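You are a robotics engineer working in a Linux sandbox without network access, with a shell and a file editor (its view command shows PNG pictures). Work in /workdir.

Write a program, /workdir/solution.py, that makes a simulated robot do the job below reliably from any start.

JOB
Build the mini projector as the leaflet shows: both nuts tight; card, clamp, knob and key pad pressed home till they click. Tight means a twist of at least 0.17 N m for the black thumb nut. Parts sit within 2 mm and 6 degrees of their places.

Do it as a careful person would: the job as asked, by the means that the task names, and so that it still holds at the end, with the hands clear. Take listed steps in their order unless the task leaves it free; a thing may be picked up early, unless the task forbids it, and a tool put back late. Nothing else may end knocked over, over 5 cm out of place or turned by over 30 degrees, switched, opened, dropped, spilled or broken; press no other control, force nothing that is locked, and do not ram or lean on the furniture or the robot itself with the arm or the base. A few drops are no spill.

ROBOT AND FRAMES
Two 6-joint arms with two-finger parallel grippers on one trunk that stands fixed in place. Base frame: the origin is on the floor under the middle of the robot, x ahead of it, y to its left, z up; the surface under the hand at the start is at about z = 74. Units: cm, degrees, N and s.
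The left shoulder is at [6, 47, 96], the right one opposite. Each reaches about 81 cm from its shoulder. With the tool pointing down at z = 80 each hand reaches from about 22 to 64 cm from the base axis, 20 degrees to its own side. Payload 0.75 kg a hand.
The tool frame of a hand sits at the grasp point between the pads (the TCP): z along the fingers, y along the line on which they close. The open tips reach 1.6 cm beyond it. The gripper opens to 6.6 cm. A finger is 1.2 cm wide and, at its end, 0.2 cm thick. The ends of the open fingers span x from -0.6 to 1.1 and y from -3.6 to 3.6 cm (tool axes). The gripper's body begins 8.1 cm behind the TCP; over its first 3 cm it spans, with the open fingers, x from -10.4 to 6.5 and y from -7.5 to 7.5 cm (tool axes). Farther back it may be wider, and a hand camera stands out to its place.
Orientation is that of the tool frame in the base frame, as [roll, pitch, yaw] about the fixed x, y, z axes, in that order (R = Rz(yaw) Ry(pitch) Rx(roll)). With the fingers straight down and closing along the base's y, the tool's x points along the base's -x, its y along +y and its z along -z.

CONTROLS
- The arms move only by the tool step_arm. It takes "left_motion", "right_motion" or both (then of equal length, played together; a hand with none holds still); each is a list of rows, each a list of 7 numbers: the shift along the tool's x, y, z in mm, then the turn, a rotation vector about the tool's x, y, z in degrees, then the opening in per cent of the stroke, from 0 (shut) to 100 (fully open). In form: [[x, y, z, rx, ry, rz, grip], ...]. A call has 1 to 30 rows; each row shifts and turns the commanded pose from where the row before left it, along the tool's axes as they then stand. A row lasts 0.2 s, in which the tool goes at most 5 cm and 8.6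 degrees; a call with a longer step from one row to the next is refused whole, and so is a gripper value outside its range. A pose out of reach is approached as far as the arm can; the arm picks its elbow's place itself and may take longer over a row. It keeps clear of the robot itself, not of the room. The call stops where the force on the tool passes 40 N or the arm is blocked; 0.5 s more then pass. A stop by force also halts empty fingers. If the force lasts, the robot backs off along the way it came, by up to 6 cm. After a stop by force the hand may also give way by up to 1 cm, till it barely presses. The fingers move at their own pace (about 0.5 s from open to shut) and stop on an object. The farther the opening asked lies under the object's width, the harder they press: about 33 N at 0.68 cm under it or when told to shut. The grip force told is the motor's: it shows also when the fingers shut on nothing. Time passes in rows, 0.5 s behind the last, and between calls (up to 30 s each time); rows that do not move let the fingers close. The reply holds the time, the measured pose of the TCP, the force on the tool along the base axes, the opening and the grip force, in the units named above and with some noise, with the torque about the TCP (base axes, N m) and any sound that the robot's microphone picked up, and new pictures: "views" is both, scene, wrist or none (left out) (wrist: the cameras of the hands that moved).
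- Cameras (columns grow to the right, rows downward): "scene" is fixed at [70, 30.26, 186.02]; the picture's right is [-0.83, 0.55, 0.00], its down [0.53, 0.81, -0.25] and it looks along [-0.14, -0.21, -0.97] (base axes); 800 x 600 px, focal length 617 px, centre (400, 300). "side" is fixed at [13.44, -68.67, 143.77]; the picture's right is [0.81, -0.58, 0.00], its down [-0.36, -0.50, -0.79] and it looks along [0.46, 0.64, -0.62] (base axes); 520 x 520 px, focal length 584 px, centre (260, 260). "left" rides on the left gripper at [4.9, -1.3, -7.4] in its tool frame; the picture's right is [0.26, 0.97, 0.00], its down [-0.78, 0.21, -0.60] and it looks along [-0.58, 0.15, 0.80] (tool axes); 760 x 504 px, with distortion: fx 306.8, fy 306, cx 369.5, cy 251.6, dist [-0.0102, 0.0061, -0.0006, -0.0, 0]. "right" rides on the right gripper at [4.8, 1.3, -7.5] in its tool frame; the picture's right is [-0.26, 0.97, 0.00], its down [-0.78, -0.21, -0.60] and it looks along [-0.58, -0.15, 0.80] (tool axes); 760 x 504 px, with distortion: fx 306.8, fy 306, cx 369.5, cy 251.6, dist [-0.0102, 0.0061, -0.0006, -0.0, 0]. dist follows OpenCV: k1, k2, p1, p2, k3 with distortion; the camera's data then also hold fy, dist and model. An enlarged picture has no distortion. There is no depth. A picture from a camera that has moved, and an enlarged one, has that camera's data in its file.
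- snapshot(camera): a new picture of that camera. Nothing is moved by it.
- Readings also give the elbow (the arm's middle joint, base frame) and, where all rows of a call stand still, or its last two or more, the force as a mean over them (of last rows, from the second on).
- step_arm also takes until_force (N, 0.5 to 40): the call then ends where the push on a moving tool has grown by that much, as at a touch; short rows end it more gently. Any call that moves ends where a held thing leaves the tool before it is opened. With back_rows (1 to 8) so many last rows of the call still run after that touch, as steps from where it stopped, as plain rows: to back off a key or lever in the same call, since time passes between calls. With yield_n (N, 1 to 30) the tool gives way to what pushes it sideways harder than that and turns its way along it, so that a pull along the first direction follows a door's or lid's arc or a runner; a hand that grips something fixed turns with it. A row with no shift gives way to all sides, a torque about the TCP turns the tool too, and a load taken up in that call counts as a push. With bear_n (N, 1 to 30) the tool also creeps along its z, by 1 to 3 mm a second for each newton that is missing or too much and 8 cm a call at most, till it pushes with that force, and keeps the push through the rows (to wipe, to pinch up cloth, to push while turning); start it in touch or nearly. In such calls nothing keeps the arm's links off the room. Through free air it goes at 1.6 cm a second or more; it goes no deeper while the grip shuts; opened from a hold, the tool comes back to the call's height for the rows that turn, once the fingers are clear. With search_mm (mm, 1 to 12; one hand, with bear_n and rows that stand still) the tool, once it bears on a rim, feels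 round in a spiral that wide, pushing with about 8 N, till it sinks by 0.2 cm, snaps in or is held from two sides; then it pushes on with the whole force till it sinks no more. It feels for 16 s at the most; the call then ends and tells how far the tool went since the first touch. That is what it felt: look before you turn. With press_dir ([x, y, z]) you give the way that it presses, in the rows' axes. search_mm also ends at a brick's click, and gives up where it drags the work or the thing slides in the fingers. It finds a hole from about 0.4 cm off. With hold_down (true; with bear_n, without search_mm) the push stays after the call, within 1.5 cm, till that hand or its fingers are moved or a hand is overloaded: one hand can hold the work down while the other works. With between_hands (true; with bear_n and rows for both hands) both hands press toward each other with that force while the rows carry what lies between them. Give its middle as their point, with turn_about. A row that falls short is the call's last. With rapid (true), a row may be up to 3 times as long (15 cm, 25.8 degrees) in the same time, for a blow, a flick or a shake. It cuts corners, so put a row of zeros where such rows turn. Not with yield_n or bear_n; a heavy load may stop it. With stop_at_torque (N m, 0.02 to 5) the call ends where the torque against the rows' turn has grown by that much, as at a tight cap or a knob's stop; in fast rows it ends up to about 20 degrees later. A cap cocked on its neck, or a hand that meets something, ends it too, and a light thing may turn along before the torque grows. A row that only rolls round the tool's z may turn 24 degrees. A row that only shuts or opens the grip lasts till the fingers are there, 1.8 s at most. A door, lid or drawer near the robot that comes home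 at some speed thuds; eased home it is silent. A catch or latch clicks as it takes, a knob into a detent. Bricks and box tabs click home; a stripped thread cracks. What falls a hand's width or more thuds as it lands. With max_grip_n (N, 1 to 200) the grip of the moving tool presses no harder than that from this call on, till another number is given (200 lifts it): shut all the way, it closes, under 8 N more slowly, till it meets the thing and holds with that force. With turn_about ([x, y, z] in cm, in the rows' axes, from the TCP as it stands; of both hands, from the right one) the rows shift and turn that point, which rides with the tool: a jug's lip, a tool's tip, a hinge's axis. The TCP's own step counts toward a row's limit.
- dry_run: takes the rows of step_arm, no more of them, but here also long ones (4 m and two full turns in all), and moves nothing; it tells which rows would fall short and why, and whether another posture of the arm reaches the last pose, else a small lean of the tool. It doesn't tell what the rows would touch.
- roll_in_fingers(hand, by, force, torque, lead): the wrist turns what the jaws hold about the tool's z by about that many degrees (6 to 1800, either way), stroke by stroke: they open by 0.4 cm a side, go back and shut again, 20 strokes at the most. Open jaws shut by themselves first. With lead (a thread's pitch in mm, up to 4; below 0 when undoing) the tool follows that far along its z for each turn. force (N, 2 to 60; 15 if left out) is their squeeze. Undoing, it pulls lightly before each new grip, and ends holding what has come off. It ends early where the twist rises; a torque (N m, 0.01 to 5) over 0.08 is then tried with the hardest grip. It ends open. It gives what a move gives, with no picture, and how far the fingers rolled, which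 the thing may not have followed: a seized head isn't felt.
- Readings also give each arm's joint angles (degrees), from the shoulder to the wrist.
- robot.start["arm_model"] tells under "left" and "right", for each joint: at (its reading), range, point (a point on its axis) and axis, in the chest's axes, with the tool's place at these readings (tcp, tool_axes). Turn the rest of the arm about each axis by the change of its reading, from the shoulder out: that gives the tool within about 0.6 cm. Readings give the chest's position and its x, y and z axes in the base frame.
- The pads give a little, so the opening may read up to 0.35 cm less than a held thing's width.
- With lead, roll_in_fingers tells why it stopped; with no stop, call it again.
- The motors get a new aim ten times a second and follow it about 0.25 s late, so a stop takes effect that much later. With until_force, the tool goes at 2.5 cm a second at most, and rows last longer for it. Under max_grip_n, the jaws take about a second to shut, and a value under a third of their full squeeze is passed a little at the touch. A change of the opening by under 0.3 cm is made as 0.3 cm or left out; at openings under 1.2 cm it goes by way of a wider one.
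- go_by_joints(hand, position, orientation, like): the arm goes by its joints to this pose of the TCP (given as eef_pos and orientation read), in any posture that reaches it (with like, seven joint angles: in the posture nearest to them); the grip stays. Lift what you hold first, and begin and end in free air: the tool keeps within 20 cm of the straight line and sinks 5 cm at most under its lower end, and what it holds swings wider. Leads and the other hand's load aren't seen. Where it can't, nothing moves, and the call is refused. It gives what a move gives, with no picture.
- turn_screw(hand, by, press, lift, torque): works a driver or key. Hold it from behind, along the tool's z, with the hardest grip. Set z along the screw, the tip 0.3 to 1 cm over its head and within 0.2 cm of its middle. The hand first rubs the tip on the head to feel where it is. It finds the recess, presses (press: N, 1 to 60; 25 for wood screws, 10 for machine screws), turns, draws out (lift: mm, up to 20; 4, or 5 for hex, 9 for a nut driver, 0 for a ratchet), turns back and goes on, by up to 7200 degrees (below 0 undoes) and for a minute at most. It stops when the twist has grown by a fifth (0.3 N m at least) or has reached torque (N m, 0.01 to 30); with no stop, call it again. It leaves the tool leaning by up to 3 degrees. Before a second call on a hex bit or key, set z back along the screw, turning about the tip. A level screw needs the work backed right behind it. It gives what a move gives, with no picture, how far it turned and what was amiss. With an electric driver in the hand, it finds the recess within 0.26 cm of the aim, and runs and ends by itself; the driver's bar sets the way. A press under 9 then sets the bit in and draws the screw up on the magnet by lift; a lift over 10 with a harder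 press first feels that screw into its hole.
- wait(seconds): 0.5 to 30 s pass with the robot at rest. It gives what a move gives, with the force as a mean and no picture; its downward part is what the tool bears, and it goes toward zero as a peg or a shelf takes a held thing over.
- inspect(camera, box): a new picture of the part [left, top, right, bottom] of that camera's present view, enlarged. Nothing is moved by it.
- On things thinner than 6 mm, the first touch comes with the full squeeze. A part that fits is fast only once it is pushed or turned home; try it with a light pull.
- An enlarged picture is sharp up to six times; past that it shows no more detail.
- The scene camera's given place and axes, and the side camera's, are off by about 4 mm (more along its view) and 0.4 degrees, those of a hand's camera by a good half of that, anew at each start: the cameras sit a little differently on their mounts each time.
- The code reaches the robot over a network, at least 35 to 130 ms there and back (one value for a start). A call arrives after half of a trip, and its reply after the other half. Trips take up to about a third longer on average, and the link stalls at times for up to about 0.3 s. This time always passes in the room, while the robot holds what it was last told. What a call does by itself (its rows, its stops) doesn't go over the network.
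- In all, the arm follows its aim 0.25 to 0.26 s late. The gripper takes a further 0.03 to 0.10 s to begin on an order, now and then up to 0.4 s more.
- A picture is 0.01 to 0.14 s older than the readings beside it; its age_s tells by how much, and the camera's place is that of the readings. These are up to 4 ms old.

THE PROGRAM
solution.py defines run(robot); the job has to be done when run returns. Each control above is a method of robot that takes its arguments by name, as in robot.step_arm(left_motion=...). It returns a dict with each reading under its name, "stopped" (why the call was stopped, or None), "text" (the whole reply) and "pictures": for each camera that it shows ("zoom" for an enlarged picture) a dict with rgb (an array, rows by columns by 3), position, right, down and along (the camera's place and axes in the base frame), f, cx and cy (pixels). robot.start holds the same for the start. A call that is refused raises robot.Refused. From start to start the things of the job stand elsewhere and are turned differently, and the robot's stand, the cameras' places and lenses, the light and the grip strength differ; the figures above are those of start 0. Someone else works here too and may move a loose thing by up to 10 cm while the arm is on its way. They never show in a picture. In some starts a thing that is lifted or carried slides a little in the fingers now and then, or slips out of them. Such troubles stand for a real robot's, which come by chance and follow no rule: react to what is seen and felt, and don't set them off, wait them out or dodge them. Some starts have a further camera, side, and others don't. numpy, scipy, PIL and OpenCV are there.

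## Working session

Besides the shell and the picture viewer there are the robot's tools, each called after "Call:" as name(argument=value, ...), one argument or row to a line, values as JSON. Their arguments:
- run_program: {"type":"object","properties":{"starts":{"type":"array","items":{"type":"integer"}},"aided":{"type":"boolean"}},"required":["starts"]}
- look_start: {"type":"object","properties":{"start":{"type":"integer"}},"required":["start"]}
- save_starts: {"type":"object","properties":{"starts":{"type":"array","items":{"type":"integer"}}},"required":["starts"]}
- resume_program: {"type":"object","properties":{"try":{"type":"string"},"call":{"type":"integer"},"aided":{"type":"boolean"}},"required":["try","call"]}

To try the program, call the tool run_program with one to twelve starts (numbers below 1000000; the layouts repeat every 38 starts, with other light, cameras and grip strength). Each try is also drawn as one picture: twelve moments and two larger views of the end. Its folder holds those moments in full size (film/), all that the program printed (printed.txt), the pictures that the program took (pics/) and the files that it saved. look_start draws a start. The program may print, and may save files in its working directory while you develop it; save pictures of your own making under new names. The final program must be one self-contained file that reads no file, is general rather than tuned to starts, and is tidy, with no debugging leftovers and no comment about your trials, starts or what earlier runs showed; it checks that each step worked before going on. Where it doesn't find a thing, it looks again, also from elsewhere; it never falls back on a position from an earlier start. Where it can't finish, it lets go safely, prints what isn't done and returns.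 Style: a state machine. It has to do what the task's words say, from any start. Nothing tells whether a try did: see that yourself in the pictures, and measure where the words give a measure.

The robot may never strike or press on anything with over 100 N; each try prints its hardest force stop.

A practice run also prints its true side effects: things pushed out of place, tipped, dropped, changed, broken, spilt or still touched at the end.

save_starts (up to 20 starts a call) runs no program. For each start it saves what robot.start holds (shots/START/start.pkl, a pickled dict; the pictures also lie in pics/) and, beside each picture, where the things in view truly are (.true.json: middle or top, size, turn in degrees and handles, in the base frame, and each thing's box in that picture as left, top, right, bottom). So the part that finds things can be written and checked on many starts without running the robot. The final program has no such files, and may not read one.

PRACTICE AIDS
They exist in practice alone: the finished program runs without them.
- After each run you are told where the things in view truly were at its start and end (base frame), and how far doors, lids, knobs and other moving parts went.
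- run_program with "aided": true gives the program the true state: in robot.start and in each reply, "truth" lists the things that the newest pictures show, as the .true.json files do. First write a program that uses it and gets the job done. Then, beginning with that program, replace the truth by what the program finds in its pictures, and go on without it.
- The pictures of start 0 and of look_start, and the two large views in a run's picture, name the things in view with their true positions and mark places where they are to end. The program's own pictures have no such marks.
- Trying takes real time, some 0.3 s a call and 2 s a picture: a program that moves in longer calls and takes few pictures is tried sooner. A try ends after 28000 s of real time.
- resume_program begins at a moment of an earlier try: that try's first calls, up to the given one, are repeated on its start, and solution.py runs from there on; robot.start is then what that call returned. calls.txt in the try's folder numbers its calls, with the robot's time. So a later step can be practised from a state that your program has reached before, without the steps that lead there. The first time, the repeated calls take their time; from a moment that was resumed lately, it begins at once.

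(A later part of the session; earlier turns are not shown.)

```bash
cd /workdir; cat src/30_parts.py; cat dev/notes.py dev/hooks.py
```

```text
# ---------------------------------------------------------------- the kit, measured in cm

CLOTH = (70, 105, 135)
GREY, DARK, STEEL, WHITE = (105, 105, 108), (42, 42, 44), (165, 165, 165), (210, 210, 205)
PINK, YELLOW = (190, 115, 125), (220, 185, 48)
FLOOR, RIM, LEAD = 0.8, 1.6, (0.12, 0.12)
POSTS = ((8.3, 5.0), (-8.3, -5.0))
LID, LENS_SEAT = 4.5, (5.8, -4.69, 1.63)
LEDGE_FRONT, LEDGE_UNDERSIDE, LEDGE_TOP = 18.2, 78.3, 84.3
TIP, TIP_MIDDLE, FULL_OPENING = 1.6, 0.36, 6.6
PINCH = np.array([TIP_MIDDLE, 0.0, TIP - 0.15])


def plate_guides(T, slots, half):
    """Two grooved uprights that take plates at these places along x."""
    solids = []
    for side in (T, T @ turn(2, 180)):
        solids.append(wall(half, 0.315, (slots[0] - 0.7, slots[-1] + 0.7), (FLOOR, 2.4), LEAD, GREY).moved(side @ turn(2, 90)))
        for x, s in itertools.product(slots, (1, -1)):
            rib = wall(0.385, 0.315, sorted((s * (half - 0.5), s * half)), (FLOOR, 2.4), LEAD, GREY)
            solids.append(rib.moved(side @ shift(x) @ turn(2, 90 - 90 * s)))
    return solids


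def saddle(T, z, colour):
    """A bar with two horns that holds the lens barrel; z gives its foot, its top and the horns' top."""
    horn = Solid([(x, s * y, h) for x, y, h in ((1.535, 0.3, z[0]), (1.93, 0.3, z[0]), (1.93, 0.3, z[2]),
                                                (1.535, 0.3, z[2] - 0.2), (1.7, 0.3, z[2])) for s in (1, -1)], colour)
    return [box(1.535, 0.3, z[:2], colour).moved(T), horn.moved(T), horn.moved(T @ turn(2, 180))]


def posts():
    solids = []
    for x, y in POSTS:
        solids += [disc(0.43, (FLOOR, 5.9), GREY, x, y, 16), lathe([(0.3, 5.9), (0.3, 6.98), (0.2, 7.1)], STEEL, x, y, 14)]
    return solids


def chassis():
    solids = [box(9.1, 5.8, (0, FLOOR), (71, 71, 73))]
    for T in (np.eye(4), turn(2, 180)):
        solids += [box(9.5, (5.82, 6.2), (0, RIM), GREY).moved(T), box((9.12, 9.5), 5.82, (0, RIM), GREY).moved(T)]
    for x, y, half_x, half_y, top in ((-7.7, 2.4, 1.035, 2.535, 1.8), (-4.74, 2.4, 1.335, 2.535, 1.5),
                                      (3.7, -2.1, 0.335, 0.635, 1.7), (7.9, -2.1, 0.335, 0.635, 1.7),
                                      (1.3, -3.5, 1.135, 1.535, 1.5), (-6.6, -3.3, 0.635, 2.035, 2.0)):
        solids += pocket(shift(x, y), half_x, half_y, 0.275, (FLOOR, top), LEAD, GREY)
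    solids += plate_guides(shift(-0.3, 2.4), (-2.1, -0.7, 0.7, 2.1), 2.535)
    solids += plate_guides(shift(5.8, 2.4) @ turn(2, 45), (0,), 2.835)
    for y in (-3.475, -4.715):
        solids += saddle(shift(5.8, y), (FLOOR, 1.9, 3.4), GREY)
    for x, y in ((-4.8, -4.9), (-1.0, -2.6)):
        solids += [disc(0.45, (FLOOR, 1.3), GREY, x, y, 16), lathe([(0.2, 1.3), (0.2, 1.95), (0.11, 2.1)], GREY, x, y, 10)]
    solids += [disc(0.3, (FLOOR, 1.3), GREY, x, y, 14) for x, y in ((-4.8, -2.1), (-1.0, -4.9))]
    return solids + posts()


def lamp():
    metal = (165, 168, 175)
    solids = [box(1, 2.5, (0, 0.35), metal), box((0.52, 0.9), 2.49, (0.35, 4.4), metal),
              box((0.52, 0.9), 1.19, (4.4, 4.41), YELLOW), box((0.9, 0.95), 1.0, (1.33, 3.33), WHITE),
              box((0.9, 0.98), 0.6, (1.73, 2.93), YELLOW), box((-0.85, 0.52), 2.38, (0.35, 3.6), (55, 57, 62), True)]
    return solids + [box((-1, 0.52), 0.1, (0.35, 4.4), metal).moved(shift(0, 0.597 * i)) for i in range(-4, 5)]


def funnel():
    horn = [(x, s * y, 2.35 + t * z) for x, y, z in ((0.81, 2.22, 1.79), (-1.3, 0.91, 0.92)) for s in (1, -1) for t in (1, -1)]
    return [box(1.3, 2.5, (0, 0.27), DARK), box((0.81, 1.28), 2.48, (0.27, 4.4), DARK), Solid(horn, (190, 195, 200)),
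            box((1.28, 1.29), 2.02, (0.63, 4.07), WHITE)]


def board():
    solids = [box(2.4, 1.9, (0, 0.19), (40, 105, 55)), box(1.0, (-1.5, 0.1), (0.19, 1.97), (190, 190, 192))]
    solids += pocket(shift(-0.4, 1.1), 1.125, 0.325, 0.26, (0.19, 0.905), LEAD, (200, 195, 175))
    chips = (((-2.05, -1.35), (-0.7, 0.1)), ((1.3, 2.1), (-1.3, -0.5)), ((1.4, 2.0), (-0.16, 0.08)))
    return solids + [box(x, y, (0.19, 0.27), DARK) for x, y in chips]


def speaker():
    return [box(1.1, 1.5, (0, 2.11), DARK), disc(0.965, (2.11, 2.2), (195, 195, 190), sides=24)]


def tile(half_x, half_y, height, radius, colour):
    """An upright slab with rounded corners."""
    arc = [(half_y - radius + radius * math.cos(a), height / 2 - radius + radius * math.sin(a)) for a in np.radians((0, 45, 90))]
    return Solid([(s * half_x, t * y, height / 2 + u * z) for y, z in arc
                  for s, t, u in itertools.product((1, -1), repeat=3)], colour)


def card():
    return [box(1.1, 0.3, (0, 2.6), (175, 42, 42)), box(0.73, 0.33, (1.05, 2.15), (140, 135, 140)), box(0.93, 0.305, (0.02, 0.5), (140, 105, 40))]


def plate(rim, pane, half=2.5):
    return [tile(0.35, half, 4.4, 0.2, rim), box(0.355, half - 0.5, (0.55, 3.85), pane, True)]


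def fan():
    return [tile(0.6, 2.0, 4.0, 0.3, (52, 52, 52))]


def lens():
    black, glass = (62, 62, 64), (85, 80, 150)
    rings = ((1.465, (-1.81, 3.1), black, False), (1.79, (0.37, 0.81), (175, 140, 50), False), (1.775, (0.36, 0.82), black, False),
             (1.76, (-3.1, -1.81), black, False), (1.2, (3.1, 3.11), glass, True), (1.25, (-3.11, -3.1), glass, True))
    return [disc(r, span, colour, sides=36, ghost=ghost).moved(shift(z=1.75) @ turn(0, -90)) for r, span, colour, ghost in rings]


def clamp():
    return [box(2.4, 0.6, (4.2, 4.8), YELLOW)] + [box(x, 0.6, (0, 4.2), YELLOW) for x in ((1.8, 2.4), (-2.4, -1.8))]


def cover():
    black = (50, 50, 52)
    solids = [box(9.5, 6.2, (0, LID), WHITE), box(3.52, 0.64, (6.1, 6.9), black)]
    solids += [box(x, 0.64, (LID, 6.1), black) for x in ((2.64, 3.52), (-3.52, -2.64))]
    solids += pocket(shift(-3.0, 3.9), 1.94, 0.945, 0.245, (LID, LID + 0.5), LEAD, black)
    solids += [disc(0.33, (LID, LID + 0.005), DARK, x, y, 14) for x, y in POSTS]
    return solids + [lathe([(0.3, LID), (0.3, LID + 0.8), (0.2, LID + 0.9)], STEEL, 5.8, -3.4, 14)]


def projector():
    return [box(9.5, 6.2, (0, RIM), GREY)] + [solid.moved(shift(z=RIM)) for solid in cover()] + posts()[1::2] + [
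        solid.moved(shift(*LENS_SEAT)) for solid in lens() if solid.points[:, 1].min() + LENS_SEAT[1] < -6.3]


def nut():
    return [disc(1.06, (0.4, 1.2), (58, 58, 60), sides=28), disc(0.75, (0, 0.4), DARK, sides=20),
            disc(0.34, (1.2, 1.205), (25, 33, 42), sides=16)]


def keypad():
    return [box(1.9, 0.91, (0, 1.45), (120, 120, 122))] + [disc(0.415, (1.45, 1.57), DARK, x, 0, 16) for x in (-1.2, 0, 1.2)]


def knob():
    return [lathe([(1.36, 0), (1.36, 1.32), (1.23, 1.45)], (60, 135, 130), sides=28)]


def rack():
    solids = [box(12.2, 4.0, (0, 0.6), PINK)]
    for x, half_x, half_y in ((-10, 0.35, 2.5), (-6, 0.35, 2.5), (-2, 0.35, 2.8), (2, 0.35, 2.5), (6, 0.35, 2.5), (10, 0.6, 2)):
        solids += pocket(shift(x), half_x + 0.07, half_y + 0.07, 0.4, (0.6, 1.88), LEAD, PINK)
    return solids


def card_stand():
    return [box(2.4, 1.8, (0, 0.5), PINK)] + pocket(np.eye(4), 1.17, 0.38, 0.4, (0.5, 1.28), LEAD, PINK)


def cradle():
    return [box(2.8, 3.0, (0, 0.39), PINK)] + [s for y in (-1.41, 1.19) for s in saddle(shift(0, y), (0.39, 0.92, 1.94), PINK)]


def leaflet():
    return [box((0, 0.15), 21.6, (0, 28), (205, 200, 190)).moved(turn(1, 31))]


def platform():
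    """The robot's ledge, which overhangs the table, and the shoulders on it."""
    return [box((-20, LEDGE_FRONT), 61.5, (LEDGE_UNDERSIDE, LEDGE_TOP), (60, 60, 62), True)] + [
        disc(7.5, (LEDGE_TOP, 102), DARK, 6, y, 8, True) for y in (47, -47)]


def fingers(opening, sweep=0.0):
    """The two fingers in the tool frame, with the room they sweep while opening farther."""
    def section(side, z, x, outer):
        return [(a, side * (opening / 2 + b), z) for a in x for b in (0.09 * (TIP - z), outer + sweep / 2)]

    solids = []
    for side in (1, -1):
        waist = section(side, -2.0, (-1.373, 1.565), 1.737)
        root = section(side, -5.0, (-2.8, 2.3), 2.65) + section(side, -7.5, (-2.0, 2.05), 2.65)
        bulge = disc(1.0, sorted((side * (opening / 2 + 0.55), side * (opening / 2 + 2.65))), DARK, sides=12, ghost=True)
        solids += [Solid(section(side, TIP, (-0.143, 0.855), 0.109) + waist, DARK), Solid(waist + root, DARK, True),
                   bulge.moved(shift(1.93, 0, -4.85) @ turn(0, -90))]
    return solids


PALM = Shape([box(*spans, DARK, True) for spans in (((-2.2, 3.0), 7.6, (-10, -7.6)), ((3.0, 7.0), 3.5, (-10, -6.6)),
                                                    ((-10.4, -2), 4.0, (-13.5, -8.1)), (4, 4, (-23, -10)))], 0.25)
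UPPER_LINK = Shape([box((-4, 9), 5, (-4, 34), DARK, True)], 0.5)
FORE_LINK = Shape([box((-3, 33), 4.5, 4, DARK, True)], 0.5)
PLATFORM = Shape(platform(), 0.4)


@functools.lru_cache(maxsize=None)
def jaws(opening, sweep=0.0):
    return Shape(fingers(opening, sweep))


# ---------------------------------------------------------------- the catalogue

HALF_TURN = (np.eye(4), turn(2, 180))
ROUND = tuple(turn(2, angle) for angle in range(0, 360, 30))


class Kind:
    """A sort of thing. Twins are the turns that leave it the same, pinches are (closing axis, middle, width, cost),
    usual counts the sides it is met lying on, and sites are the (kind, pose) places of a holder."""

    def __init__(self, solids, twins=(np.eye(4),), pinches=(), usual=1, sites=(), spacing=0.12):
        self.shape, self.twins, self.pinches, self.usual, self.sites = Shape(solids, spacing), twins, pinches, usual, sites
        self.large, self.lopsided, self.rests = self.shape.radius > 8, twins is not HALF_TURN and twins is not ROUND, []
        self.marks = np.mean([apply(twin, self.shape.vertices) for twin in twins[:1 if len(twins) < 3 else None]], 0)
        volumes = [ConvexHull(solid.points).volume for solid in solids]
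        self.balanced = self.shape.vertices - np.average([solid.points.mean(0) for solid in solids], 0, volumes)
        for side in [np.eye(4)] + (self.firm_sides() if pinches and not self.large else []):
            if not any((side @ twin)[2, :3] @ rest[2, :3] > 0.96 for twin in twins for rest in self.rests):
                self.rests.append(self.laid(side))

    def poise(self, side):
        """How high the thing's weight is over the table when it is turned so."""
        return -(self.balanced @ side[2, :3]).min()

    def laid(self, side):
        """The pose in which the thing, turned so, touches the table at the origin."""
        return shift(*-apply(side, self.shape.centre)[:2], TABLE - apply(side, self.shape.vertices)[:, 2].min()) @ side

    def firm_sides(self):
        """The turns that lay the thing on a side from which it does not topple, the flattest first."""
        sides = [from_twist(np.r_[0, 0, 0, unit(np.cross(UP, normal) + (1e-6, 0, 0)) * math.acos(np.clip(-normal[2], -1, 1))])
                 for normal in hull_faces(self.balanced)[0][:, :3]]
        return sorted((side for side in sides if all(self.poise(turn(axis, angle) @ side) > 0.99 * self.poise(side)
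                                                     for axis in (0, 1) for angle in (24, -24))), key=self.poise)

    def rest_near(self, pose):
        """The number of the rest that is nearest to a pose, and that rest with the thing turned as in the pose."""
        return min(((k, rest @ twin) for k, rest in enumerate(self.rests) for twin in self.twins),
                   key=lambda pair: np.linalg.norm(pair[1][2, :3] - pose[2, :3]).round(4))

    def alike(self, A, B, within):
        """Whether the thing fills the same room at two poses, to within this much (cm)."""
        return any(np.linalg.norm(apply(A @ twin, self.marks) - apply(B, self.marks), axis=1).mean() < within for twin in self.twins)


def plate_kind(rim, pane, half=2.5):
    return Kind(plate(rim, pane, half), HALF_TURN, [(1, (0, 0, 3.4), 2 * half, 0), (0, (0, 0, 3.7), 0.7, 0.6),
                                                    (1, (0, 0, 2.2), 2 * half, 1.0), (2, (0, 0, 2.2), 4.4, 1.5)])


def block_pinches(x, y, z, height):
    return [(0, (0, 0, height), x, 0), (1, (0, 0, height), y, 0), (2, (0, 0, z / 2), z, 1.0)]


KINDS = {
    "leaflet": Kind(leaflet(), spacing=0.4),
    "cover": Kind(cover(), pinches=[(1, (0, 0, 6.2), 1.28, 0)]),
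    "chassis": Kind(chassis(), pinches=[(1, (-0.3, -0.04, 1.55), 0.815, 0), (0, (-0.3, -0.25, 1.75), 5.6, 0.8)]),
    "projector": Kind(projector()),
    "rack": Kind(rack(), sites=[(name, shift(x, 0, 0.6)) for name, x in (
        ("blue plate", -10), ("white plate", -6), ("mirror", -2), ("orange plate", 2), ("white plate", 6))]),
    "stand": Kind(card_stand(), HALF_TURN, sites=[("card", shift(z=0.5))]),
    "cradle": Kind(cradle(), sites=[("lens", shift(z=0.67))]),
    "board": Kind(board(), pinches=[(0, (0, -0.7, 1.0), 2.0, 0), (1, (0, -0.7, 1.3), 1.6, 0.3), (0, (0, -0.7, 0.2), 4.8, 1.5),
                                    (2, (0, -0.7, 1.0), 2.0, 1.5), (0, (-0.4, 1.2, 0.75), 2.77, 1.5)]),
    "speaker": Kind(speaker(), HALF_TURN, block_pinches(2.2, 3.0, 2.2, 1.3)),
    "card": Kind(card(), HALF_TURN, [(0, (0, 0, 1.8), 2.2, 0), (1, (0, 0, 1.8), 0.6, 0.3), (2, (0, 0, 1.3), 2.6, 1.0)]),
    "funnel": Kind(funnel(), pinches=[(1, (1.0, 0, 3.2), 4.96, 0), (0, (0, 0, 2.5), 2.59, 0.8), (2, (1.0, 0, 2.2), 4.4, 1.5)]),
    "lamp": Kind(lamp(), pinches=[(1, (0, 0, 3.3), 4.98, 0), (0, (-0.05, 0, 3.6), 1.9, 0.4), (2, (0, 0, 2.2), 4.4, 1.5)]),
    "orange plate": plate_kind((225, 130, 50), (115, 115, 105)),
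    "white plate": plate_kind((215, 212, 205), (150, 140, 145)),
    "blue plate": plate_kind((55, 85, 175), (65, 45, 55)),
    "mirror": plate_kind((65, 150, 80), (160, 130, 135), 2.8),
    "fan": Kind(fan(), HALF_TURN, [(1, (0, 0, 3.0), 4.0, 0), (0, (0, 0, 3.3), 1.2, 0.5), (2, (0, 0, 2.0), 4.0, 1.0)]),
    "lens": Kind(lens(), [shift(z=1.75) @ turn(1, angle) @ shift(z=-1.75) for angle in range(0, 360, 20)],
                 [(0, (0, -1.0, 1.45), 3.0, 0), (0, (0, 1.9, 1.45), 3.0, 0.6), (0, (0, 2.7, 1.5), 3.0, 1.5), (0, (0, -2.6, 1.5), 3.5, 1.2)]),
    "clamp": Kind(clamp(), HALF_TURN, [(0, (0, 0, 3.9), 4.8, 0), (1, (0, 0, 4.35), 1.2, 0.4), (2, (0, 0, 4.5), 0.6, 0.8),
                                       (0, (0, 0, 1.0), 4.8, 2.0)] + [
        (0, (x, 0, z), 0.6, 1.5) for x in (2.1, -2.1) for z in (0.8, 2.8)], usual=2),
    "nut": Kind(nut(), ROUND, [(0, (0, 0, 0.7), 2.2, 0), (0, (0, 0, 0.9), 2.2, 0.8), (2, (0.7, 0, 0.8), 0.8, 1.5)]),
    "keypad": Kind(keypad(), HALF_TURN, block_pinches(3.8, 1.82, 1.45, 0.9)),
    "knob": Kind(knob(), ROUND, [(0, (0, 0, 0.6), 2.72, 0), (2, (0, 0, 0.7), 1.4, 1.5)]),
}
PAIRS = ("white plate", "nut")


Step = collections.namedtuple("Step", "name host seat depth finish")


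def step(name, x, y, z, depth, finish=None, yaw=0, host="chassis"):
    """A part's seat in its host's frame, and how far it slides down its guides."""
    return Step(name, host, shift(x, y, z) @ turn(2, yaw), depth, finish)


LEAFLET_STEPS = (
    step("board", -2.9, -3.5, 1.3, 0.8),
    step("speaker", 1.3, -3.5, FLOOR, 0.7),
    step("card", -0.4, 1.1, 0.19, 0.72, "click", host="board"),
    step("funnel", -4.74, 2.4, FLOOR, 0.7),
    step("lamp", -7.7, 2.4, FLOOR, 1.0),
    step("orange plate", -1.0, 2.4, FLOOR, 1.6),
    step("white plate", -2.4, 2.4, FLOOR, 1.6),
    step("white plate", 1.8, 2.4, FLOOR, 1.6),
    step("blue plate", 0.4, 2.4, FLOOR, 1.6),
    step("fan", -6.6, -3.3, FLOOR, 1.2),
    step("mirror", 5.8, 2.4, FLOOR, 1.6, yaw=45),
    step("lens", *LENS_SEAT, 1.3),
    step("clamp", 5.8, -2.1, FLOOR, 0.9, "click"),
    step("cover", 0, 0, RIM, 1.2),
    step("nut", *POSTS[0], RIM + LID, 1.0, "screw", host="projector"),
    step("nut", *POSTS[1], RIM + LID, 1.0, "screw", host="projector"),
    step("keypad", -3.0, 3.9, RIM + LID, 0.5, "click", host="projector"),
    step("knob", 5.8, -3.4, RIM + LID, 0.9, "click", host="projector"),
)


import pickle, io, os, time as _t, traceback
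_N = [0]; _J = [None]; _SERVO = []; _T0 = _t.process_time(); _LOG = []; _VIEWS = []; _CALLS = [0]; _TRUTH = [[]]
_TN = dict(chassis='chassis', lamp='lamp', funnel='funnel', fan='fan', board='board', speaker='speaker', lens='projector lens', cover='cover', card='card', clamp='clamp', nut='nut', mirror='mirror', knob='knob', keypad='key', projector='#')
_TN.update({'white plate': 'grooved', 'orange plate': 'orange', 'blue plate': 'blue'})
import builtins as _b
_OUT = open('log.txt', 'w')
def print(*a, flush=False): _b.print(*a, file=_OUT, flush=True)
def _f(v, n=2): return '[' + ' '.join('%.*f' % (n, x) for x in np.ravel(v)) + ']'
def _opt(name, default=None): return globals().get('DEV_' + name, default)
class _Proxy:
    def __init__(s, robot, start=None): s._r = robot; s.start = start or robot.start; s.Refused = robot.Refused
    def __getattr__(s, name):
        f = getattr(s._r, name)
        def call(**k):
            r = f(**k); _CALLS[0] += 1
            if 'truth' in r and r.get('pictures'): _TRUTH[0] = r['truth']; _moved(r['truth'])
            if name not in ('inspect', 'snapshot'):
                _LOG.append((_CALLS[0], name, k, {a: b for a, b in r.items() if a not in ('pictures', 'truth')}))
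                extra = [l for l in r['text'].split('\n') if not l.startswith(('left_', 'right_', 'clock', 'chest', 'left joints', 'right joints', 'stops so far'))]
                if extra and name != 'go_by_joints': print('   TEXT c%d' % _CALLS[0], ' | '.join(extra)[:500])
            return r
        return call
def _true(t):
    c = [np.array(x['centre']) for x in _TRUTH[0] if _TN.get(t.name, '#') in x['name']]
    return min(c, key=lambda p: np.linalg.norm(p - t.centre)) if c else None
def _ref(s):
    for n, k in KINDS.items():
        if k.shape is s: return n
    for n in ('PALM', 'PLATFORM', 'UPPER_LINK', 'FORE_LINK'):
        if globals()[n] is s: return n
    return ('jaws', round(2 * np.abs(s.solids[0].points[:, 1]).min(), 2))
def _shot(tag, view, shape, pose):
    _N[0] += 1
    im = (255 * (view.rgb / 255.) ** 0.7).astype(np.uint8); w = _J[0].world
    others = [(s, T) for s, T in w.occluders(view) if s is not shape or gap(T, pose)[0] > 1.5]
    for u in Outline(view, shape, pose, others, 900).uv: cv2.circle(im, (int(round(u[0])), int(round(u[1]))), 1, (255, 0, 0) if 'card' not in tag else (0, 255, 255), -1)
    cv2.putText(im, '%d %s' % (_N[0], tag), (5, 22), 0, 0.8, (255, 255, 0), 2)
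    cv2.imwrite('o%03d.jpg' % _N[0], im[..., ::-1]); return _N[0]
class _P(pickle.Pickler):
    def persistent_id(s, o):
        if isinstance(o, _Proxy): return ('robot',)
        if isinstance(o, type) and globals().get(o.__name__) is o: return ('g', o.__name__)
        if isinstance(o, Kind): return ('k', [n for n, k in KINDS.items() if k is o][0])
        if isinstance(o, Shape) and _ref(o) in KINDS: return ('s', _ref(o))
        if isinstance(o, Step): return ('t', [i for i, x in enumerate(LEAFLET_STEPS) if x is o][0])
def _load(path, proxy):
    class U(pickle.Unpickler):
        def persistent_load(s, p): return {'robot': lambda: proxy, 'g': lambda: globals()[p[1]], 'k': lambda: KINDS[p[1]], 's': lambda: KINDS[p[1]].shape, 't': lambda: LEAFLET_STEPS[p[1]]}[p[0]]()
    return U(open(path, 'rb')).load()
def _flush():
    pickle.dump(_LOG, open('log.pkl', 'wb')); pickle.dump(_VIEWS, open('views.pkl', 'wb'))
def _keep(n, t, v, F):
    if _opt('VIEWS'):
        w = _J[0].world; same = [x for x in _VIEWS if x['id'] == id(v) and x['call'] == _CALLS[0]]
        _VIEWS.append(dict(n=n, id=id(v), call=_CALLS[0], jpg=same[0]['jpg'] if same else cv2.imencode('.jpg', v.rgb, [1, 94, cv2.IMWRITE_JPEG_SAMPLING_FACTOR, 0x111111])[1], f=v.f, centre=v.centre, camera=v.pose, name=t.name, pose=t.pose,
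                       parent=type(t.parent).__name__, doubt=w.doubt(v.camera, t, t.shape), fit=F.pose, merit=F.merit, truth=_TRUTH[0], others=[(_ref(s), T) for s, T in w.occluders(v, t)], riders=[(x.name, inv(t.pose) @ x.pose) for x in w.riders(t)]))
_LAST = {}
def _moved(truth):
    job = _J[0]
    for x in truth:
        c = np.array(x['centre']); old = _LAST.setdefault(x['name'], [])
        if old and min(np.linalg.norm(c - o) for o in old) > 0.45 and not (job and job.holding and _TN.get(job.thing.name, '#') in x['name']):
            print('   TRUTH c%d %s %s -> %s tilt %s yaw %s' % (_CALLS[0], x['name'], _f(min(old, key=lambda o: np.linalg.norm(c - o)), 1), _f(c, 1), x.get('tilt'), x.get('yaw')))
    for name in {x['name'] for x in truth}:
        if not (job and job.holding and _TN.get(job.thing.name, '#') in name): _LAST[name] = [np.array(x['centre']) for x in truth if x['name'] == name] + (_LAST[name][:3] if 'groov' in name else [])
def note(kind, *a):
    if kind != 'servo' and _SERVO: print('   servo', ' '.join(_SERVO)); _SERVO.clear()
    if kind == 'state':
        job = _J[0] = a[0]
        print('%s t=%.0f cpu=%.0f c%d' % (a[1].upper(), max(x.reply['clock'] for x in job.arms.values()), _t.process_time() - _T0, _CALLS[0]), flush=True)
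        if a[1] == 'choose' and _opt('SAVE'):
            st = job.robot.start; st = dict(st, pictures={k: dict(v, rgb=np.broadcast_to(np.uint8(0), v['rgb'].shape)) for k, v in st['pictures'].items()})
            for v in st['pictures'].values(): v['shape'] = v.pop('rgb').shape
            for x in job.arms.values(): x.reply = {k: v for k, v in x.reply.items() if k != 'pictures'}
            _P(open('s%d.pkl' % _CALLS[0], 'wb')).dump((job, st, _CALLS[0]))
        if a[1] == 'choose': _flush()
        if job.troubles > _opt('TROUBLES', 99) or _CALLS[0] > _opt('CALLS', 1600) or (job.steps and job.steps[0].name == _opt('UNTIL')): raise SystemExit
    elif kind == 'measure':
        t, v, F = a; d = offset(t.shape, t.pose, F.pose); w = _J[0].world; tr = _true(t)
        n = _shot('%s %.2f' % (t.name, F.merit), v, t.shape, F.pose)
        print('   see #%d %s %.2f d=%s %s' % (n, t.name, F.merit, _f(d[:3] * 10, 1), _f(d[3:] / DEG, 1)), '' if tr is None else 'err ' + _f(10 * (apply(F.pose, t.shape.centre) - tr), 0))
        _keep(n, t, v, F)
    elif kind == 'rivals':
        t, v, R = a; tr = [x for x in _TRUTH[0] if _TN.get(t.name, '#') in x['name']]; tr = min(tr, key=lambda x: np.linalg.norm(np.array(x['centre']) - t.centre), default={})
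        n = _shot('%s rivals' % t.name, v, t.shape, R[0][1].pose if R else t.pose); _keep(n, t, v, R[0][1] if R else Fit(t.pose))
        if _VIEWS: _VIEWS[-1]['rivals'] = [(m, f.pose) for m, f in R]
        print('   RIVALS #%d %s' % (n, t.name), ' '.join('r%d:%.2f' % (t.kind.rest_near(f.pose)[0], m) for m, f in R), '| tilt %.0f true' % (math.acos(np.clip(R[0][1].pose[2, 2], -1, 1)) / DEG if R else -1), tr.get('tilt'), tr.get('centre'))
    elif kind == 'fingers': print('   fingers %.2f' % a[2].merit, _f(to_twist(inv(a[0].pose) @ a[2].pose)[:3]))
    elif kind == 'enter': print('   enter %s %.2f' % (a[0], a[3]), _f(a[2].pose[:2, 3], 1), round(heading(a[2].pose)))
    elif kind == 'bench': print('   bench %.1f -> %.1f' % a)
    elif kind == 'servo': _SERVO.append(_f(a[1] * 10, 1))
    elif kind == 'plan':
        print('   plan', a[0].thing.name, ' + '.join('%s w%.1f%s lean%.0f->(%.0f,%.0f)%.0f' % (l.hand, l.grip.width, '~' if l.grip.span > l.grip.width else '', math.acos(min(1, -(a[0].thing.pose @ l.grip.pose)[2, 2])) / DEG, *l.goal[:2, 3], math.acos(min(1, -(l.goal @ l.grip.pose)[2, 2])) / DEG) for l in a[1]))
    elif kind == 'grip': print('   grip %.2f of %.2f f=%s' % (a[0].arm.opening, a[0].leg.grip.width, a[0].arm.reply[a[0].arm.hand + '_gripper_force']))
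    elif kind == 'descend': print('   DOWN h %.2f of %.2f xy%s F%s %s' % (a[1], a[2], _f(a[3][:2] * 10, 1), _f(a[0].arm.force, 0), 'RIM' if a[1] > a[2] - 0.25 else ''))
    elif kind == 'rock': print('   ROCK%d h %.2f -> %.2f xy%s F%s %s' % (a[1], a[2], a[0].height(), _f(a[0].arm.miss(a[0].goal(), a[0].thing.local[:3, 3])[:2] * 10, 1), _f(a[0].arm.force, 0), 'CLICK' if 'snap' in a[0].arm.heard else ''))
    elif kind == 'audit':
        print('   audit %s %d of %d' % (a[0].name, a[1], a[2]))
    elif kind == 'stroke': x = a[0].arm; print('   stroke %.2f twist %.2f z %.2f q6 %.0f open %.2f f %s F%s' % (a[1], x.twist, x.pose[2, 3], x.joints.read[5], x.opening, x.reply[x.hand + '_gripper_force'], _f(x.force, 0)), _f(apply(inv(x.pose) @ a[0].host.pose, a[0].step.seat[:3, 3])), (a[2] or '')[30:70])
    elif kind == 'press': print('   press %d h %.2f F%s %s' % (a[1], a[2], _f(a[0].arm.force, 0), 'CLICK' if 'snap' in a[0].arm.heard else ''))
    elif kind == 'verify':
        t, v, snug, loose, e = a; n = _shot('%s %.2f' % (t.name, loose.merit), v, t.shape, loose.pose); _keep(n, t, v, loose)
        print('   VERIFY #%d %s snug %.2f loose %.2f %s %s' % (n, t.name, snug.merit, loose.merit, _f(e[:3] * 10, 1), _f(e[3:] / DEG, 1)))
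    elif kind == 'seated':
        t = a[0].thing; c = [x for x in _TRUTH[0] if 'chassis' in x['name']]; tr = _true(t)
        if c and tr is not None:
            C = shift(*c[0]['centre'][:2], TABLE) @ turn(2, c[0]['yaw']); e = apply(inv(C), tr) - apply(inv(a[0].chassis.pose), t.centre)
            print('   SEATED %s %s%s' % (t.name, _f(e * 10, 1), ' OFF' if np.abs(e).max() > 0.2 else ''))
    elif kind != 'guess': print('   ' + kind, *[_f(x) if isinstance(x, np.ndarray) else '%.2f' % x if isinstance(x, float) else x for x in a])
def run(robot):
    proxy = _Proxy(robot)
    try:
        if _opt('RESUME'):
            job, proxy.start, _CALLS[0] = _load('/workdir/runs/' + _opt('RESUME'), proxy)
            for v in proxy.start['pictures'].values(): v['rgb'] = np.zeros(v['shape'], np.uint8)
            for t in job.world.things: t.__dict__.setdefault('sought', False); t.__dict__.setdefault('doubtful', False)
            job.__dict__.setdefault('turned', None); job.world.__dict__.setdefault('phantoms', [])
            job.survey = lambda: (job.__dict__.pop('survey'), job.choose)[1]; job.survey.__name__ = 'resumed'
        else: job = Job(proxy)
        if _opt('ONLY'): job.steps = [s for s in job.steps if s.name in _opt('ONLY')]
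        if _opt('HOOK'): _opt('HOOK')(job)
        job.run()
    except SystemExit: print('dev stop')
    except Exception: print(traceback.format_exc()[-900:])
    finally: _flush()

def drop_hook(names, patience=7):
    def hook(job):
        rng = np.random.default_rng(int(job.robot.start['left_eef_pos'][0] * 100)); S = dict(armed=False, done=set(), since=0, left=len(job.steps))
        play0, carry0, choose0 = Arm.play, Job.carry, Job.choose
        def play(arm, rows, **o):
            if S['armed']:
                S['armed'] = False; rows = rows[:30]; k = int(rng.integers(0, max(1, len(rows) - 1)))
                rows = [list(r) for r in rows[:k + 2]]
                for r in rows[k:]: r[6] = min(100, r[6] + 45)
                play0(arm, rows); print('   DROPPED %s row %d at %s' % (job.thing.name, k, _f(job.thing.centre, 0)))
                arm.aim, arm.adrift = forward(arm.hand, arm.joints.read), True
                job.world.forget(job.thing); arm.grip = min(6.6, arm.grip + 2.5)
                raise Trouble('the held thing left the tool (test)')
            return play0(arm, rows, **o)
        def carry(j):
            if j.step and j.thing.name in names and len(j.steps) not in S['done']:
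                S['done'].add(len(j.steps)); S['armed'] = True
            return carry0(j)
        def choose(j):
            if S['left'] != len(j.steps): S['left'], S['since'] = len(j.steps), j.troubles
            if j.steps and j.troubles - S['since'] > patience and not j.holding:
                name = j.steps.pop(0).name; print('GAVE UP ' + name); j.turned = None
                if name == 'board': j.steps = [s for s in j.steps if s.name != 'card']
                if name == 'cover': j.steps = []
                lost = [t for t in j.world.things if t.name == name and not t.seated]
                t = min(lost, key=lambda t: t.known); t.seated, t.doubtful, t.sought = True, False, False
                S['left'], S['since'] = len(j.steps), j.troubles
            return choose0(j)
        Arm.play, Job.carry, Job.choose = play, carry, choose
    return hook
SMALL = ('board', 'speaker', 'card', 'funnel', 'lamp', 'orange plate', 'white plate', 'blue plate', 'fan', 'mirror', 'lens', 'clamp', 'nut', 'keypad', 'knob')
```

```bash
cd /workdir; cat src/40_vision.py; cat src/20_shape.py; cat dev/ed.py dev/ld.py
```

```text
# ---------------------------------------------------------------- pictures and model fitting

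class View:
    """A distortion-free picture and the frame of its camera (x right, y down, z ahead)."""

    def __init__(self, picture, camera):
        self.rgb = np.ascontiguousarray(picture["rgb"][..., :3])
        self.f = float(picture["f"])
        self.centre = np.array([picture["cx"], picture["cy"]], float) - 0.5
        self.size = np.array(self.rgb.shape[1::-1])
        self.camera, self.levels = camera, {}

    @property
    def pose(self):
        return self.camera.pose

    def pixels(self, local):
        return local[..., :2] / np.maximum(local[..., 2:], 0.05) * self.f + self.centre

    def project(self, points):
        return self.pixels(apply(inv(self.pose), points))

    def inside(self, uv, margin=2):
        return ((uv >= margin) & (uv <= self.size - 1 - margin)).all(-1)

    def on_plane(self, uv, z):
        """Where the rays of these pixels meet a level plane."""
        uv = np.asarray(uv, float)
        rays = np.concatenate([(uv - self.centre) / self.f, np.ones(uv.shape[:-1] + (1,))], -1) @ self.pose[:3, :3].T
        return self.pose[:3, 3] + rays * ((z - self.pose[2, 3]) / np.minimum(rays[..., 2:], -1e-3))

    def scale_at(self, point):
        """Pixels to the centimetre at this place."""
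        return self.f / max(1.0, apply(inv(self.pose), point)[2])

    def shrunk(self, factor):
        rgb = cv2.resize(self.rgb, None, fx=factor, fy=factor, interpolation=cv2.INTER_AREA)
        cx, cy = (self.centre + 0.5) * factor
        return View({"rgb": rgb, "f": self.f * factor, "cx": cx, "cy": cy}, self.camera)

    def tones(self, blur):
        """The picture's log colours, smoothed by so many pixels."""
        blur = round(blur * 2) / 2
        if blur not in self.levels:
            self.levels[blur] = tone(cv2.GaussianBlur(self.rgb.astype(np.float32), (0, 0), blur))
        return self.levels[blur]

    def cloth(self):
        """The tone that the blue table cloth has in this picture."""
        some = self.tones(1.0)[::3, ::3]
        blue = (some[..., 1] < -0.2) & (some[..., 2] < 0.1 - 0.25 * some[..., 1])
        return np.median(some[blue], axis=0) if blue.mean() > 0.03 else tone(CLOTH)

    def departure(self):
        return self.tones(0.5) - self.cloth

    def lookup(self, uv, blur):
        flat = uv.reshape(len(uv), -1, 2).astype(np.float32)
        found = cv2.remap(self.tones(blur), flat, None, cv2.INTER_LINEAR, borderMode=cv2.BORDER_REPLICATE)
        return found.reshape(uv.shape[:-1] + (3,))


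def camera_pose(picture):
    u, _, v = np.linalg.svd(np.array([picture["right"], picture["down"], picture["along"]], float).T)
    T = shift(*picture["position"])
    T[:3, :3] = u @ v
    return T


TONE_AXES = np.array([[0.45, 0.45, 0.45], [0.9, 0.0, -0.9], [-0.55, 1.1, -0.55]], np.float32)


def tone(rgb):
    """Lightness and two colour opponents, on a log scale so that light and colour cast are offsets."""
    logs = np.log(np.asarray(rgb, np.float32) + 10)
    return cv2.transform(logs, TONE_AXES) if logs.ndim == 3 else logs @ TONE_AXES.T


def cast(view, items, uv):
    """What the pixels would show of the (shape, pose) items: item index or -1, face, depth, colour."""
    rays = np.c_[(uv - view.centre) / view.f, np.ones(len(uv))].astype(np.float32)
    depth, owner, face = np.full(len(uv), np.inf, np.float32), np.full(len(uv), -1), np.zeros(len(uv), int)
    if not len(uv):
        return owner, face, depth, np.zeros((0, 3))
    u, v = np.ascontiguousarray(uv.T)
    to_camera = inv(view.pose)
    for k, (shape, pose) in enumerate(items):
        T = to_camera @ pose
        local = apply(T, shape.vertices)
        corners, starts = view.pixels(local), shape.vertex_start[:-1]
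        lows, highs = np.minimum.reduceat(corners, starts), np.maximum.reduceat(corners, starts)
        seen = (np.maximum.reduceat(local[:, 2], starts) > 0.1) & (lows < uv.max(0)).all(1) & (highs > uv.min(0)).all(1)
        normals = (shape.planes[:, :3] @ T[:3, :3].T).astype(np.float32)
        outside = (shape.planes[:, 3] - normals @ T[:3, 3]).astype(np.float32)
        for s in np.flatnonzero(seen):
            index = np.flatnonzero((u >= lows[s, 0]) & (u <= highs[s, 0]) & (v >= lows[s, 1]) & (v <= highs[s, 1]))
            if not len(index):
                continue
            a, b = shape.face_start[s], shape.face_start[s + 1]
            slope = normals[a:b] @ rays[index].T
            reach = -outside[a:b, None] / np.where(slope == 0, 1e-9, slope)
            entry = np.where(slope < 0, reach, -np.inf)
            near = entry.max(0)
            hit = (near < np.where(slope < 0, np.inf, reach).min(0)) & (near > 0) & (near < depth[index] - 1e-3)
            index = index[hit]
            depth[index], owner[index], face[index] = near[hit], k, a + entry[:, hit].argmax(0)
    colour = np.tile(np.array(CLOTH, float), (len(uv), 1))
    for k, (shape, pose) in enumerate(items):
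        faces = face[owner == k]
        colour[owner == k] = shape.colours[faces] * (0.68 + 0.32 * shape.planes[faces, :3] @ pose[2, :3])[:, None]
    return owner, face, depth, colour


class Outline:
    """The edges of a posed shape that a view should show, with the colour step expected across each.
    Where the hue changes, lightness is trusted less."""

    def __init__(self, view, shape, pose, others, limit, side=1.3, only=None):
        T = inv(view.pose) @ pose
        facing = ((inv(T)[:3, 3] - shape.samples)[:, None] * shape.normals).sum(2) > 0
        local = apply(T, shape.samples)
        uv = view.pixels(local)
        wanted = np.where(shape.smooth, facing[:, 0] != facing[:, 1], facing.any(1))
        if only is not None:
            wanted &= only(shape.samples)
        index = np.flatnonzero(wanted & (local[:, 2] > 1) & view.inside(uv, 3))
        index = index[thin(len(index), 3 * limit)]
        local, uv = local[index], uv[index]
        run = view.pixels(local + 0.01 * shape.tangents[index] @ T[:3, :3].T) - uv
        normal = unit(run[:, ::-1] * [1, -1])
        owner, face, _, colour = cast(view, [(shape, pose)] + others, np.vstack([uv - side * normal, uv + side * normal]))
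        solid = np.digitize(face, shape.face_start).reshape(2, -1)
        own = (owner == 0).reshape(2, -1) & (solid == np.digitize(shape.links[index, 2], shape.face_start))
        tones = tone(colour).reshape(2, -1, 3)
        trust = np.ones((len(uv), 3), np.float32)
        trust[:, 0] = 1 / np.hypot(1, np.linalg.norm((tones[1] - tones[0])[:, 1:], axis=1) / 0.25)
        step = (tones[1] - tones[0]) * trust
        strength = np.linalg.norm(step, axis=1)
        lengthwise = np.linalg.norm(run, axis=1) * local[:, 2] / view.f > 0.002
        keep = np.flatnonzero(own.any(0) & (strength > 0.1) & lengthwise)
        keep = keep[thin(len(keep), limit)]
        self.view, self.index, self.uv, self.normal = view, index[keep], uv[keep], normal[keep]
        self.step, self.strength = unit(step[keep]).astype(np.float32), strength[keep]
        self.trust, self.weight = trust[keep, None], np.clip(self.strength / 0.4, 0.3, 1.5)
        self.scale = view.f / local[keep, 2]
        axes = view.pose[:3, :3].T
        slide = (axes[None, :2] - (local[keep, :2] / local[keep, 2:])[:, :, None] * axes[2]) * self.scale[:, None, None]
        lever = (shape.samples[self.index] - shape.centre) @ pose[:3, :3].T
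        self.motion = np.concatenate([slide, np.cross(lever[:, None], slide)], 2)

    def response(self, uv, blur):
        """How well the picture shows each edge at its places uv (edges x places x 2), from 0 to 1."""
        reach = self.normal[:, None] * (0.5 + blur)
        seen = (self.view.lookup(uv + reach, blur) - self.view.lookup(uv - reach, blur)) * self.trust
        agree = np.maximum(np.einsum("nkc,nc->nk", seen, self.step), 0)
        agree *= agree ** 2 / (np.einsum("nkc,nkc->nk", seen, seen) + 1e-6)
        return agree ** 2 / (agree ** 2 + (0.03 + 0.2 * self.strength[:, None]) ** 2), agree


def thin(count, limit):
    return np.arange(count) if count <= limit else np.sort(np.random.default_rng(0).choice(count, limit, False))


def nudged(shape, pose, delta):
    """The pose shifted, and turned about the shape's centre, in the frame's own axes."""
    centre = apply(pose, shape.centre)
    return shift(*centre) @ from_twist(delta) @ shift(*-centre) @ pose


def offset(shape, start, pose):
    centre = apply(start, shape.centre)
    return to_twist(shift(*-centre) @ pose @ inv(start) @ shift(*centre))


def spread(move, rise, tilt, spin):
    """Covariance of a pose from its deviations: level and upright in cm, tilt and spin in degrees."""
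    return np.diag(np.square([move, move, rise, tilt * DEG, tilt * DEG, spin * DEG]))


def rough_poses(view, shape, pose, cov, others, count, only=None):
    """The few best alignments found by an annealed search through the prior."""
    edges = Outline(view, shape, pose, others, 160, only=only)
    if len(edges.uv) < 8:
        return []
    root = np.linalg.cholesky(cov)
    motion = (edges.motion @ root).astype(np.float32)
    cells = 20
    cell = max(1.0, 3.0 * np.sqrt((motion ** 2).sum(2)).max(1).mean() / cells)
    grid = np.stack(np.meshgrid(*[np.arange(-cells, cells + 1)] * 2), -1).reshape(-1, 2).astype(np.float32) * cell
    places = edges.uv[:, None].astype(np.float32) + grid
    width = 2 * cells + 1
    patch = (edges.response(places, max(1.0, 0.5 * cell))[0] * (edges.weight / edges.weight.sum())[:, None])
    patch = patch.reshape(-1, width).astype(np.float32)
    wide = cv2.blur(cv2.dilate(patch, np.ones((3, 3), np.uint8)), (3, 3))
    base = (np.arange(len(motion)) * width * width).astype(np.int32)
    steps_u, steps_v = motion[:, 0].T / cell, motion[:, 1].T / cell

    def rate(trials, table):
        u = np.clip(trials @ steps_u + (cells + 0.5), 0, width - 1).astype(np.int32)
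        v = np.clip(trials @ steps_v + (cells + 0.5), 0, width - 1).astype(np.int32)
        return table.ravel().take(base + v * width + u).sum(1) - 0.004 * (trials ** 2).sum(1)

    rng = np.random.default_rng(1)
    metric = np.einsum("nia,nib->ab", motion, motion) / len(motion) / cell ** 2
    trials = (rng.standard_normal((2500, 6)) * 1.25).astype(np.float32)
    trials[0] = 0
    for size, table, kept in ((None, wide, 40), (1.5, wide, 16), (0.9, patch, 8), (0.5, patch, count)):
        if size:
            jitter = np.linalg.cholesky(np.linalg.inv(metric / size ** 2 + 4 * np.eye(6)))
            copies = np.repeat(trials, 1000 // len(trials), 0)
            trials = np.vstack([trials, copies + rng.standard_normal(copies.shape) @ jitter.T]).astype(np.float32)
        scores = rate(trials, table)
        best = []
        while len(best) < kept and scores.max() > -1:
            best.append((scores.max(), trials[scores.argmax()]))
            apart = trials - best[-1][1]
            scores[((apart @ metric) * apart).sum(1) < 9] = -1
        trials = np.array([t for _, t in best])
    return [nudged(shape, pose, root @ t) for score, t in best if score > 0.72 * best[0][0]]


class Fit:
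    """A fitted pose with its covariance, the prior it began from, and a merit: about the share of edges found."""

    def __init__(self, pose, cov=None, start=None, prior=None, merit=0.0):
        self.pose, self.cov, self.start, self.prior, self.merit = pose, cov, start, prior, merit


def edge_matches(edges, reach):
    """Candidate places along each edge's normal and how strongly the picture supports them."""
    pitch = max(0.5, reach / 12)
    steps = np.arange(-reach, reach + 0.01, pitch)
    level, raw = edges.response(edges.uv[:, None] + steps[None, :, None] * edges.normal[:, None], max(1.0, pitch))
    before, middle, after = raw[:, :-2], raw[:, 1:-1], raw[:, 2:]
    peak = (middle >= before) & (middle > after)
    fine = 0.5 * (before - after) / np.minimum(before - 2 * middle + after, -1e-6)
    return steps[1:-1] + pitch * np.where(peak, fine, 0), level[:, 1:-1] * peak


def refine(view, shape, pose, start, cov, others, reaches, limit=400, only=None):
    """Robust least squares on the edges, with the prior (start, cov)."""
    prior = np.linalg.inv(cov)
    for reach in reaches:
        edges = Outline(view, shape, pose, others, limit, only=only)
        if len(edges.uv) < 8:
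            return Fit(pose)
        places, support = edge_matches(edges, reach)
        rows = np.einsum("ni,nia->na", edges.normal, edges.motion)
        weight, slack = edges.weight, 0.7 + 0.008 * edges.scale
        drift, delta = offset(shape, start, pose), np.zeros(6)
        for width in np.geomspace(max(reach / 2.5, 1.0), max(reach / 8, 0.5), 7):
            sigma = np.maximum(width, slack)
            error = places - (rows @ delta)[:, None]
            odds = support * np.exp(-0.5 * (error / sigma[:, None]) ** 2)
            total = odds.sum(1)
            w = weight * total / (total + 0.15) / sigma ** 2 * min(1.0, 100 / len(rows))
            info = (rows.T * w) @ rows + prior
            pull = (odds * error).sum(1) / (total + 1e-9)
            delta = delta + np.linalg.solve(info, rows.T @ (w * pull) - prior @ (drift + delta))
        pose = nudged(shape, pose, delta)
    drift = offset(shape, start, pose)
    quality = float((weight * odds.max(1)).sum() / weight.sum())
    return Fit(pose, np.linalg.inv(info), start, cov, quality * len(rows) / (len(rows) + 10) - 0.002 * drift @ prior @ drift)


def fit(view, shape, start, cov, others=(), riders=(), count=3, only=None):
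    """Aligns a shape with the view. Others stay where they are; riders move with the shape."""
    def context(pose):
        return list(others) + [(s, pose @ T) for s, T in riders]

    rough = rough_poses(view, shape, start, cov, context(start), count, only)
    tried = [refine(view, shape, T, start, cov, context(T), (9,), 200, only) for T in rough]
    if not tried:
        return Fit(start)
    best = max(tried, key=lambda f: f.merit)
    return refine(view, shape, best.pose, start, cov, context(best.pose), (6, 3.5), only=only)


# ---------------------------------------------------------------- solid models

class Solid:
    """A convex body of one colour. A ghost hides what is behind it but offers no edges."""

    def __init__(self, points, colour, ghost=False):
        self.points = np.asarray(points, float)
        self.colour = np.asarray(colour, float)
        self.ghost = ghost

    def moved(self, T):
        return Solid(apply(T, self.points), self.colour, self.ghost)


def box(x, y, z, colour, ghost=False):
    """A box from its extents: each a (low, high) pair or a half width."""
    spans = [s if np.ndim(s) else (-s, s) for s in (x, y, z)]
    return Solid(list(itertools.product(*spans)), colour, ghost)


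def lathe(profile, colour, x=0.0, y=0.0, sides=20, ghost=False):
    """An upright round body from (radius, height) pairs."""
    angles = (np.arange(sides) + 0.5) * 2 * math.pi / sides
    grow = 2 / (1 + math.cos(math.pi / sides))
    return Solid([(x + r * grow * math.cos(a), y + r * grow * math.sin(a), z) for r, z in profile for a in angles],
                 colour, ghost)


def disc(radius, z, colour, x=0.0, y=0.0, sides=20, ghost=False):
    return lathe([(radius, z[0]), (radius, z[1])], colour, x, y, sides, ghost)


def wall(inner, thick, span, z, lead, colour):
    """A wall facing -x at x = inner, with its upper inner edge bevelled by lead = (width, depth)."""
    outline = [(inner, z[0]), (inner + thick, z[0]), (inner + thick, z[1]), (inner + lead[0], z[1]),
               (inner, z[1] - lead[1])]
    return Solid([(x, y, h) for x, h in outline for y in span], colour)


def pocket(T, half_x, half_y, thick, z, lead, colour):
    """Four bevelled walls round a rectangular seat."""
    ends = wall(half_y, thick, (-half_x - thick, half_x + thick), z, lead, colour)
    sides = wall(half_x, thick, (-half_y, half_y), z, lead, colour)
    return [(ends if angle % 180 else sides).moved(T @ turn(2, angle)) for angle in (0, 90, 180, 270)]


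def hull_faces(points):
    """Face planes of a convex hull, and its edges as (vertex, vertex, face, face)."""
    hull = ConvexHull(points)
    _, first, face_of = np.unique(np.round(hull.equations * 2e3), axis=0, return_index=True, return_inverse=True)
    face_of = face_of.ravel()
    edges = []
    for k, (corners, others) in enumerate(zip(hull.simplices, hull.neighbors)):
        for j, other in enumerate(others):
            if other > k and face_of[other] != face_of[k]:
                edges.append((corners[j - 1], corners[j - 2], face_of[k], face_of[other]))
    return hull.equations[first], np.array(edges)


class Shape:
    """Convex solids joined into one rigid model, with points sampled along its edges."""

    def __init__(self, solids, spacing=0.12):
        self.solids = solids
        planes, colours, edges, wire, self.face_start, self.vertex_start = [], [], [], [], [0], [0]
        for solid in solids:
            faces, links = hull_faces(solid.points)
            wire += [np.linspace(a, b, 2 + int(np.linalg.norm(b - a) / (4 * spacing))) for a, b in solid.points[links[:, :2]]]
            if not solid.ghost:
                edges.append(links + np.repeat([self.vertex_start[-1], self.face_start[-1]], 2))
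            planes.append(faces)
            colours.append(np.tile(solid.colour, (len(faces), 1)))
            self.face_start.append(self.face_start[-1] + len(faces))
            self.vertex_start.append(self.vertex_start[-1] + len(solid.points))
        self.planes, self.colours = np.vstack(planes), np.vstack(colours)
        self.vertices = np.vstack([s.points for s in solids])
        self.wire = np.unique(np.vstack(wire).round(2), axis=0)
        self.low, self.high = self.vertices.min(0), self.vertices.max(0)
        self.centre = (self.low + self.high) / 2
        self.radius = float(np.linalg.norm(self.vertices - self.centre, axis=1).max())
        edges = np.vstack(edges) if edges else np.zeros((0, 4), int)
        lengths = np.linalg.norm(self.vertices[edges[:, 1]] - self.vertices[edges[:, 0]], axis=1)
        counts = np.round(lengths / spacing).astype(int)
        self.links = np.repeat(edges, counts, axis=0)
        self.along = np.concatenate([(np.arange(n) + 0.5) / n for n in counts] + [[]])[:, None]
        a, b = self.vertices[self.links[:, 0]], self.vertices[self.links[:, 1]]
        self.samples, self.tangents = a + self.along * (b - a), unit(b - a)
        self.normals = self.planes[self.links[:, 2:], :3]
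        self.smooth = (self.normals[:, 0] * self.normals[:, 1]).sum(1) > 0.88

    def distance(self, points, far):
        """The least distance of these points from the shape, below zero inside it, and far at the most."""
        points = points[((points > self.low - far) & (points < self.high + far)).all(1)]
        if not len(points):
            return far
        return min(far, float(np.maximum.reduceat(self.planes[:, :3] @ points.T + self.planes[:, 3:], self.face_start[:-1]).min()))


def clearance(shape, pose, items, far=1.0):
    """How close a posed shape comes to the (shape, pose) items."""
    centre = apply(pose, shape.centre)
    for other, place in items:
        if np.linalg.norm(apply(place, other.centre) - centre) < shape.radius + other.radius + far:
            T = inv(place) @ pose
            far = min(far, other.distance(apply(T, shape.wire), max(far, 0)), shape.distance(apply(inv(T), other.wire), max(far, 0)))
    return far
def sub(path, old, new, count=1):
    path='/workdir/src/'+[f for f in __import__('os').listdir('/workdir/src') if f.startswith(str(path))][0] if isinstance(path,int) else path
    s=open(path).read()
    assert old in s, (path, old[:70])
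    open(path,'w').write(s.replace(old,new,count))
def between(path, start, end, new):
    path='/workdir/src/'+[f for f in __import__('os').listdir('/workdir/src') if f.startswith(str(path))][0] if isinstance(path,int) else path
    s=open(path).read()
    a=s.index(start); b=s.index(end,a+1) if end else len(s)
    open(path,'w').write(s[:a]+new+s[b:])
# load a saved job state: job=state('031_start18', call=None)
import sys,glob,re,types,os,numpy as np
src=''.join(open(f).read() for f in sorted(glob.glob('/workdir/src/[1-9]*.py')))+open('/workdir/dev/notes.py').read().replace("_OUT = open('log.txt', 'w')","_OUT = __import__('sys').stdout")
import __main__
exec(compile(src,'solution','exec'),__main__.__dict__)
G=__main__.__dict__
def state(run,call=None):
    fs=sorted(glob.glob('/workdir/runs/%s/s*.pkl'%run),key=lambda f:int(re.findall(r's(\d+)\.pkl',f)[0]))
    f=[x for x in fs if call is None or int(re.findall(r's(\d+)\.pkl',x)[0])<=call][-1]
    proxy=G['_Proxy'](types.SimpleNamespace(start={},Refused=KeyError))
    job,proxy.start,c=G['_load'](f,proxy); G['_J'][0]=job; print('state',c)
    for t in job.world.things: t.__dict__.setdefault('doubtful',False)
    job.world.__dict__.setdefault('phantoms',[])
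    for v in proxy.start['pictures'].values(): v['rgb']=np.zeros(v['shape'],np.uint8)
    return job
```

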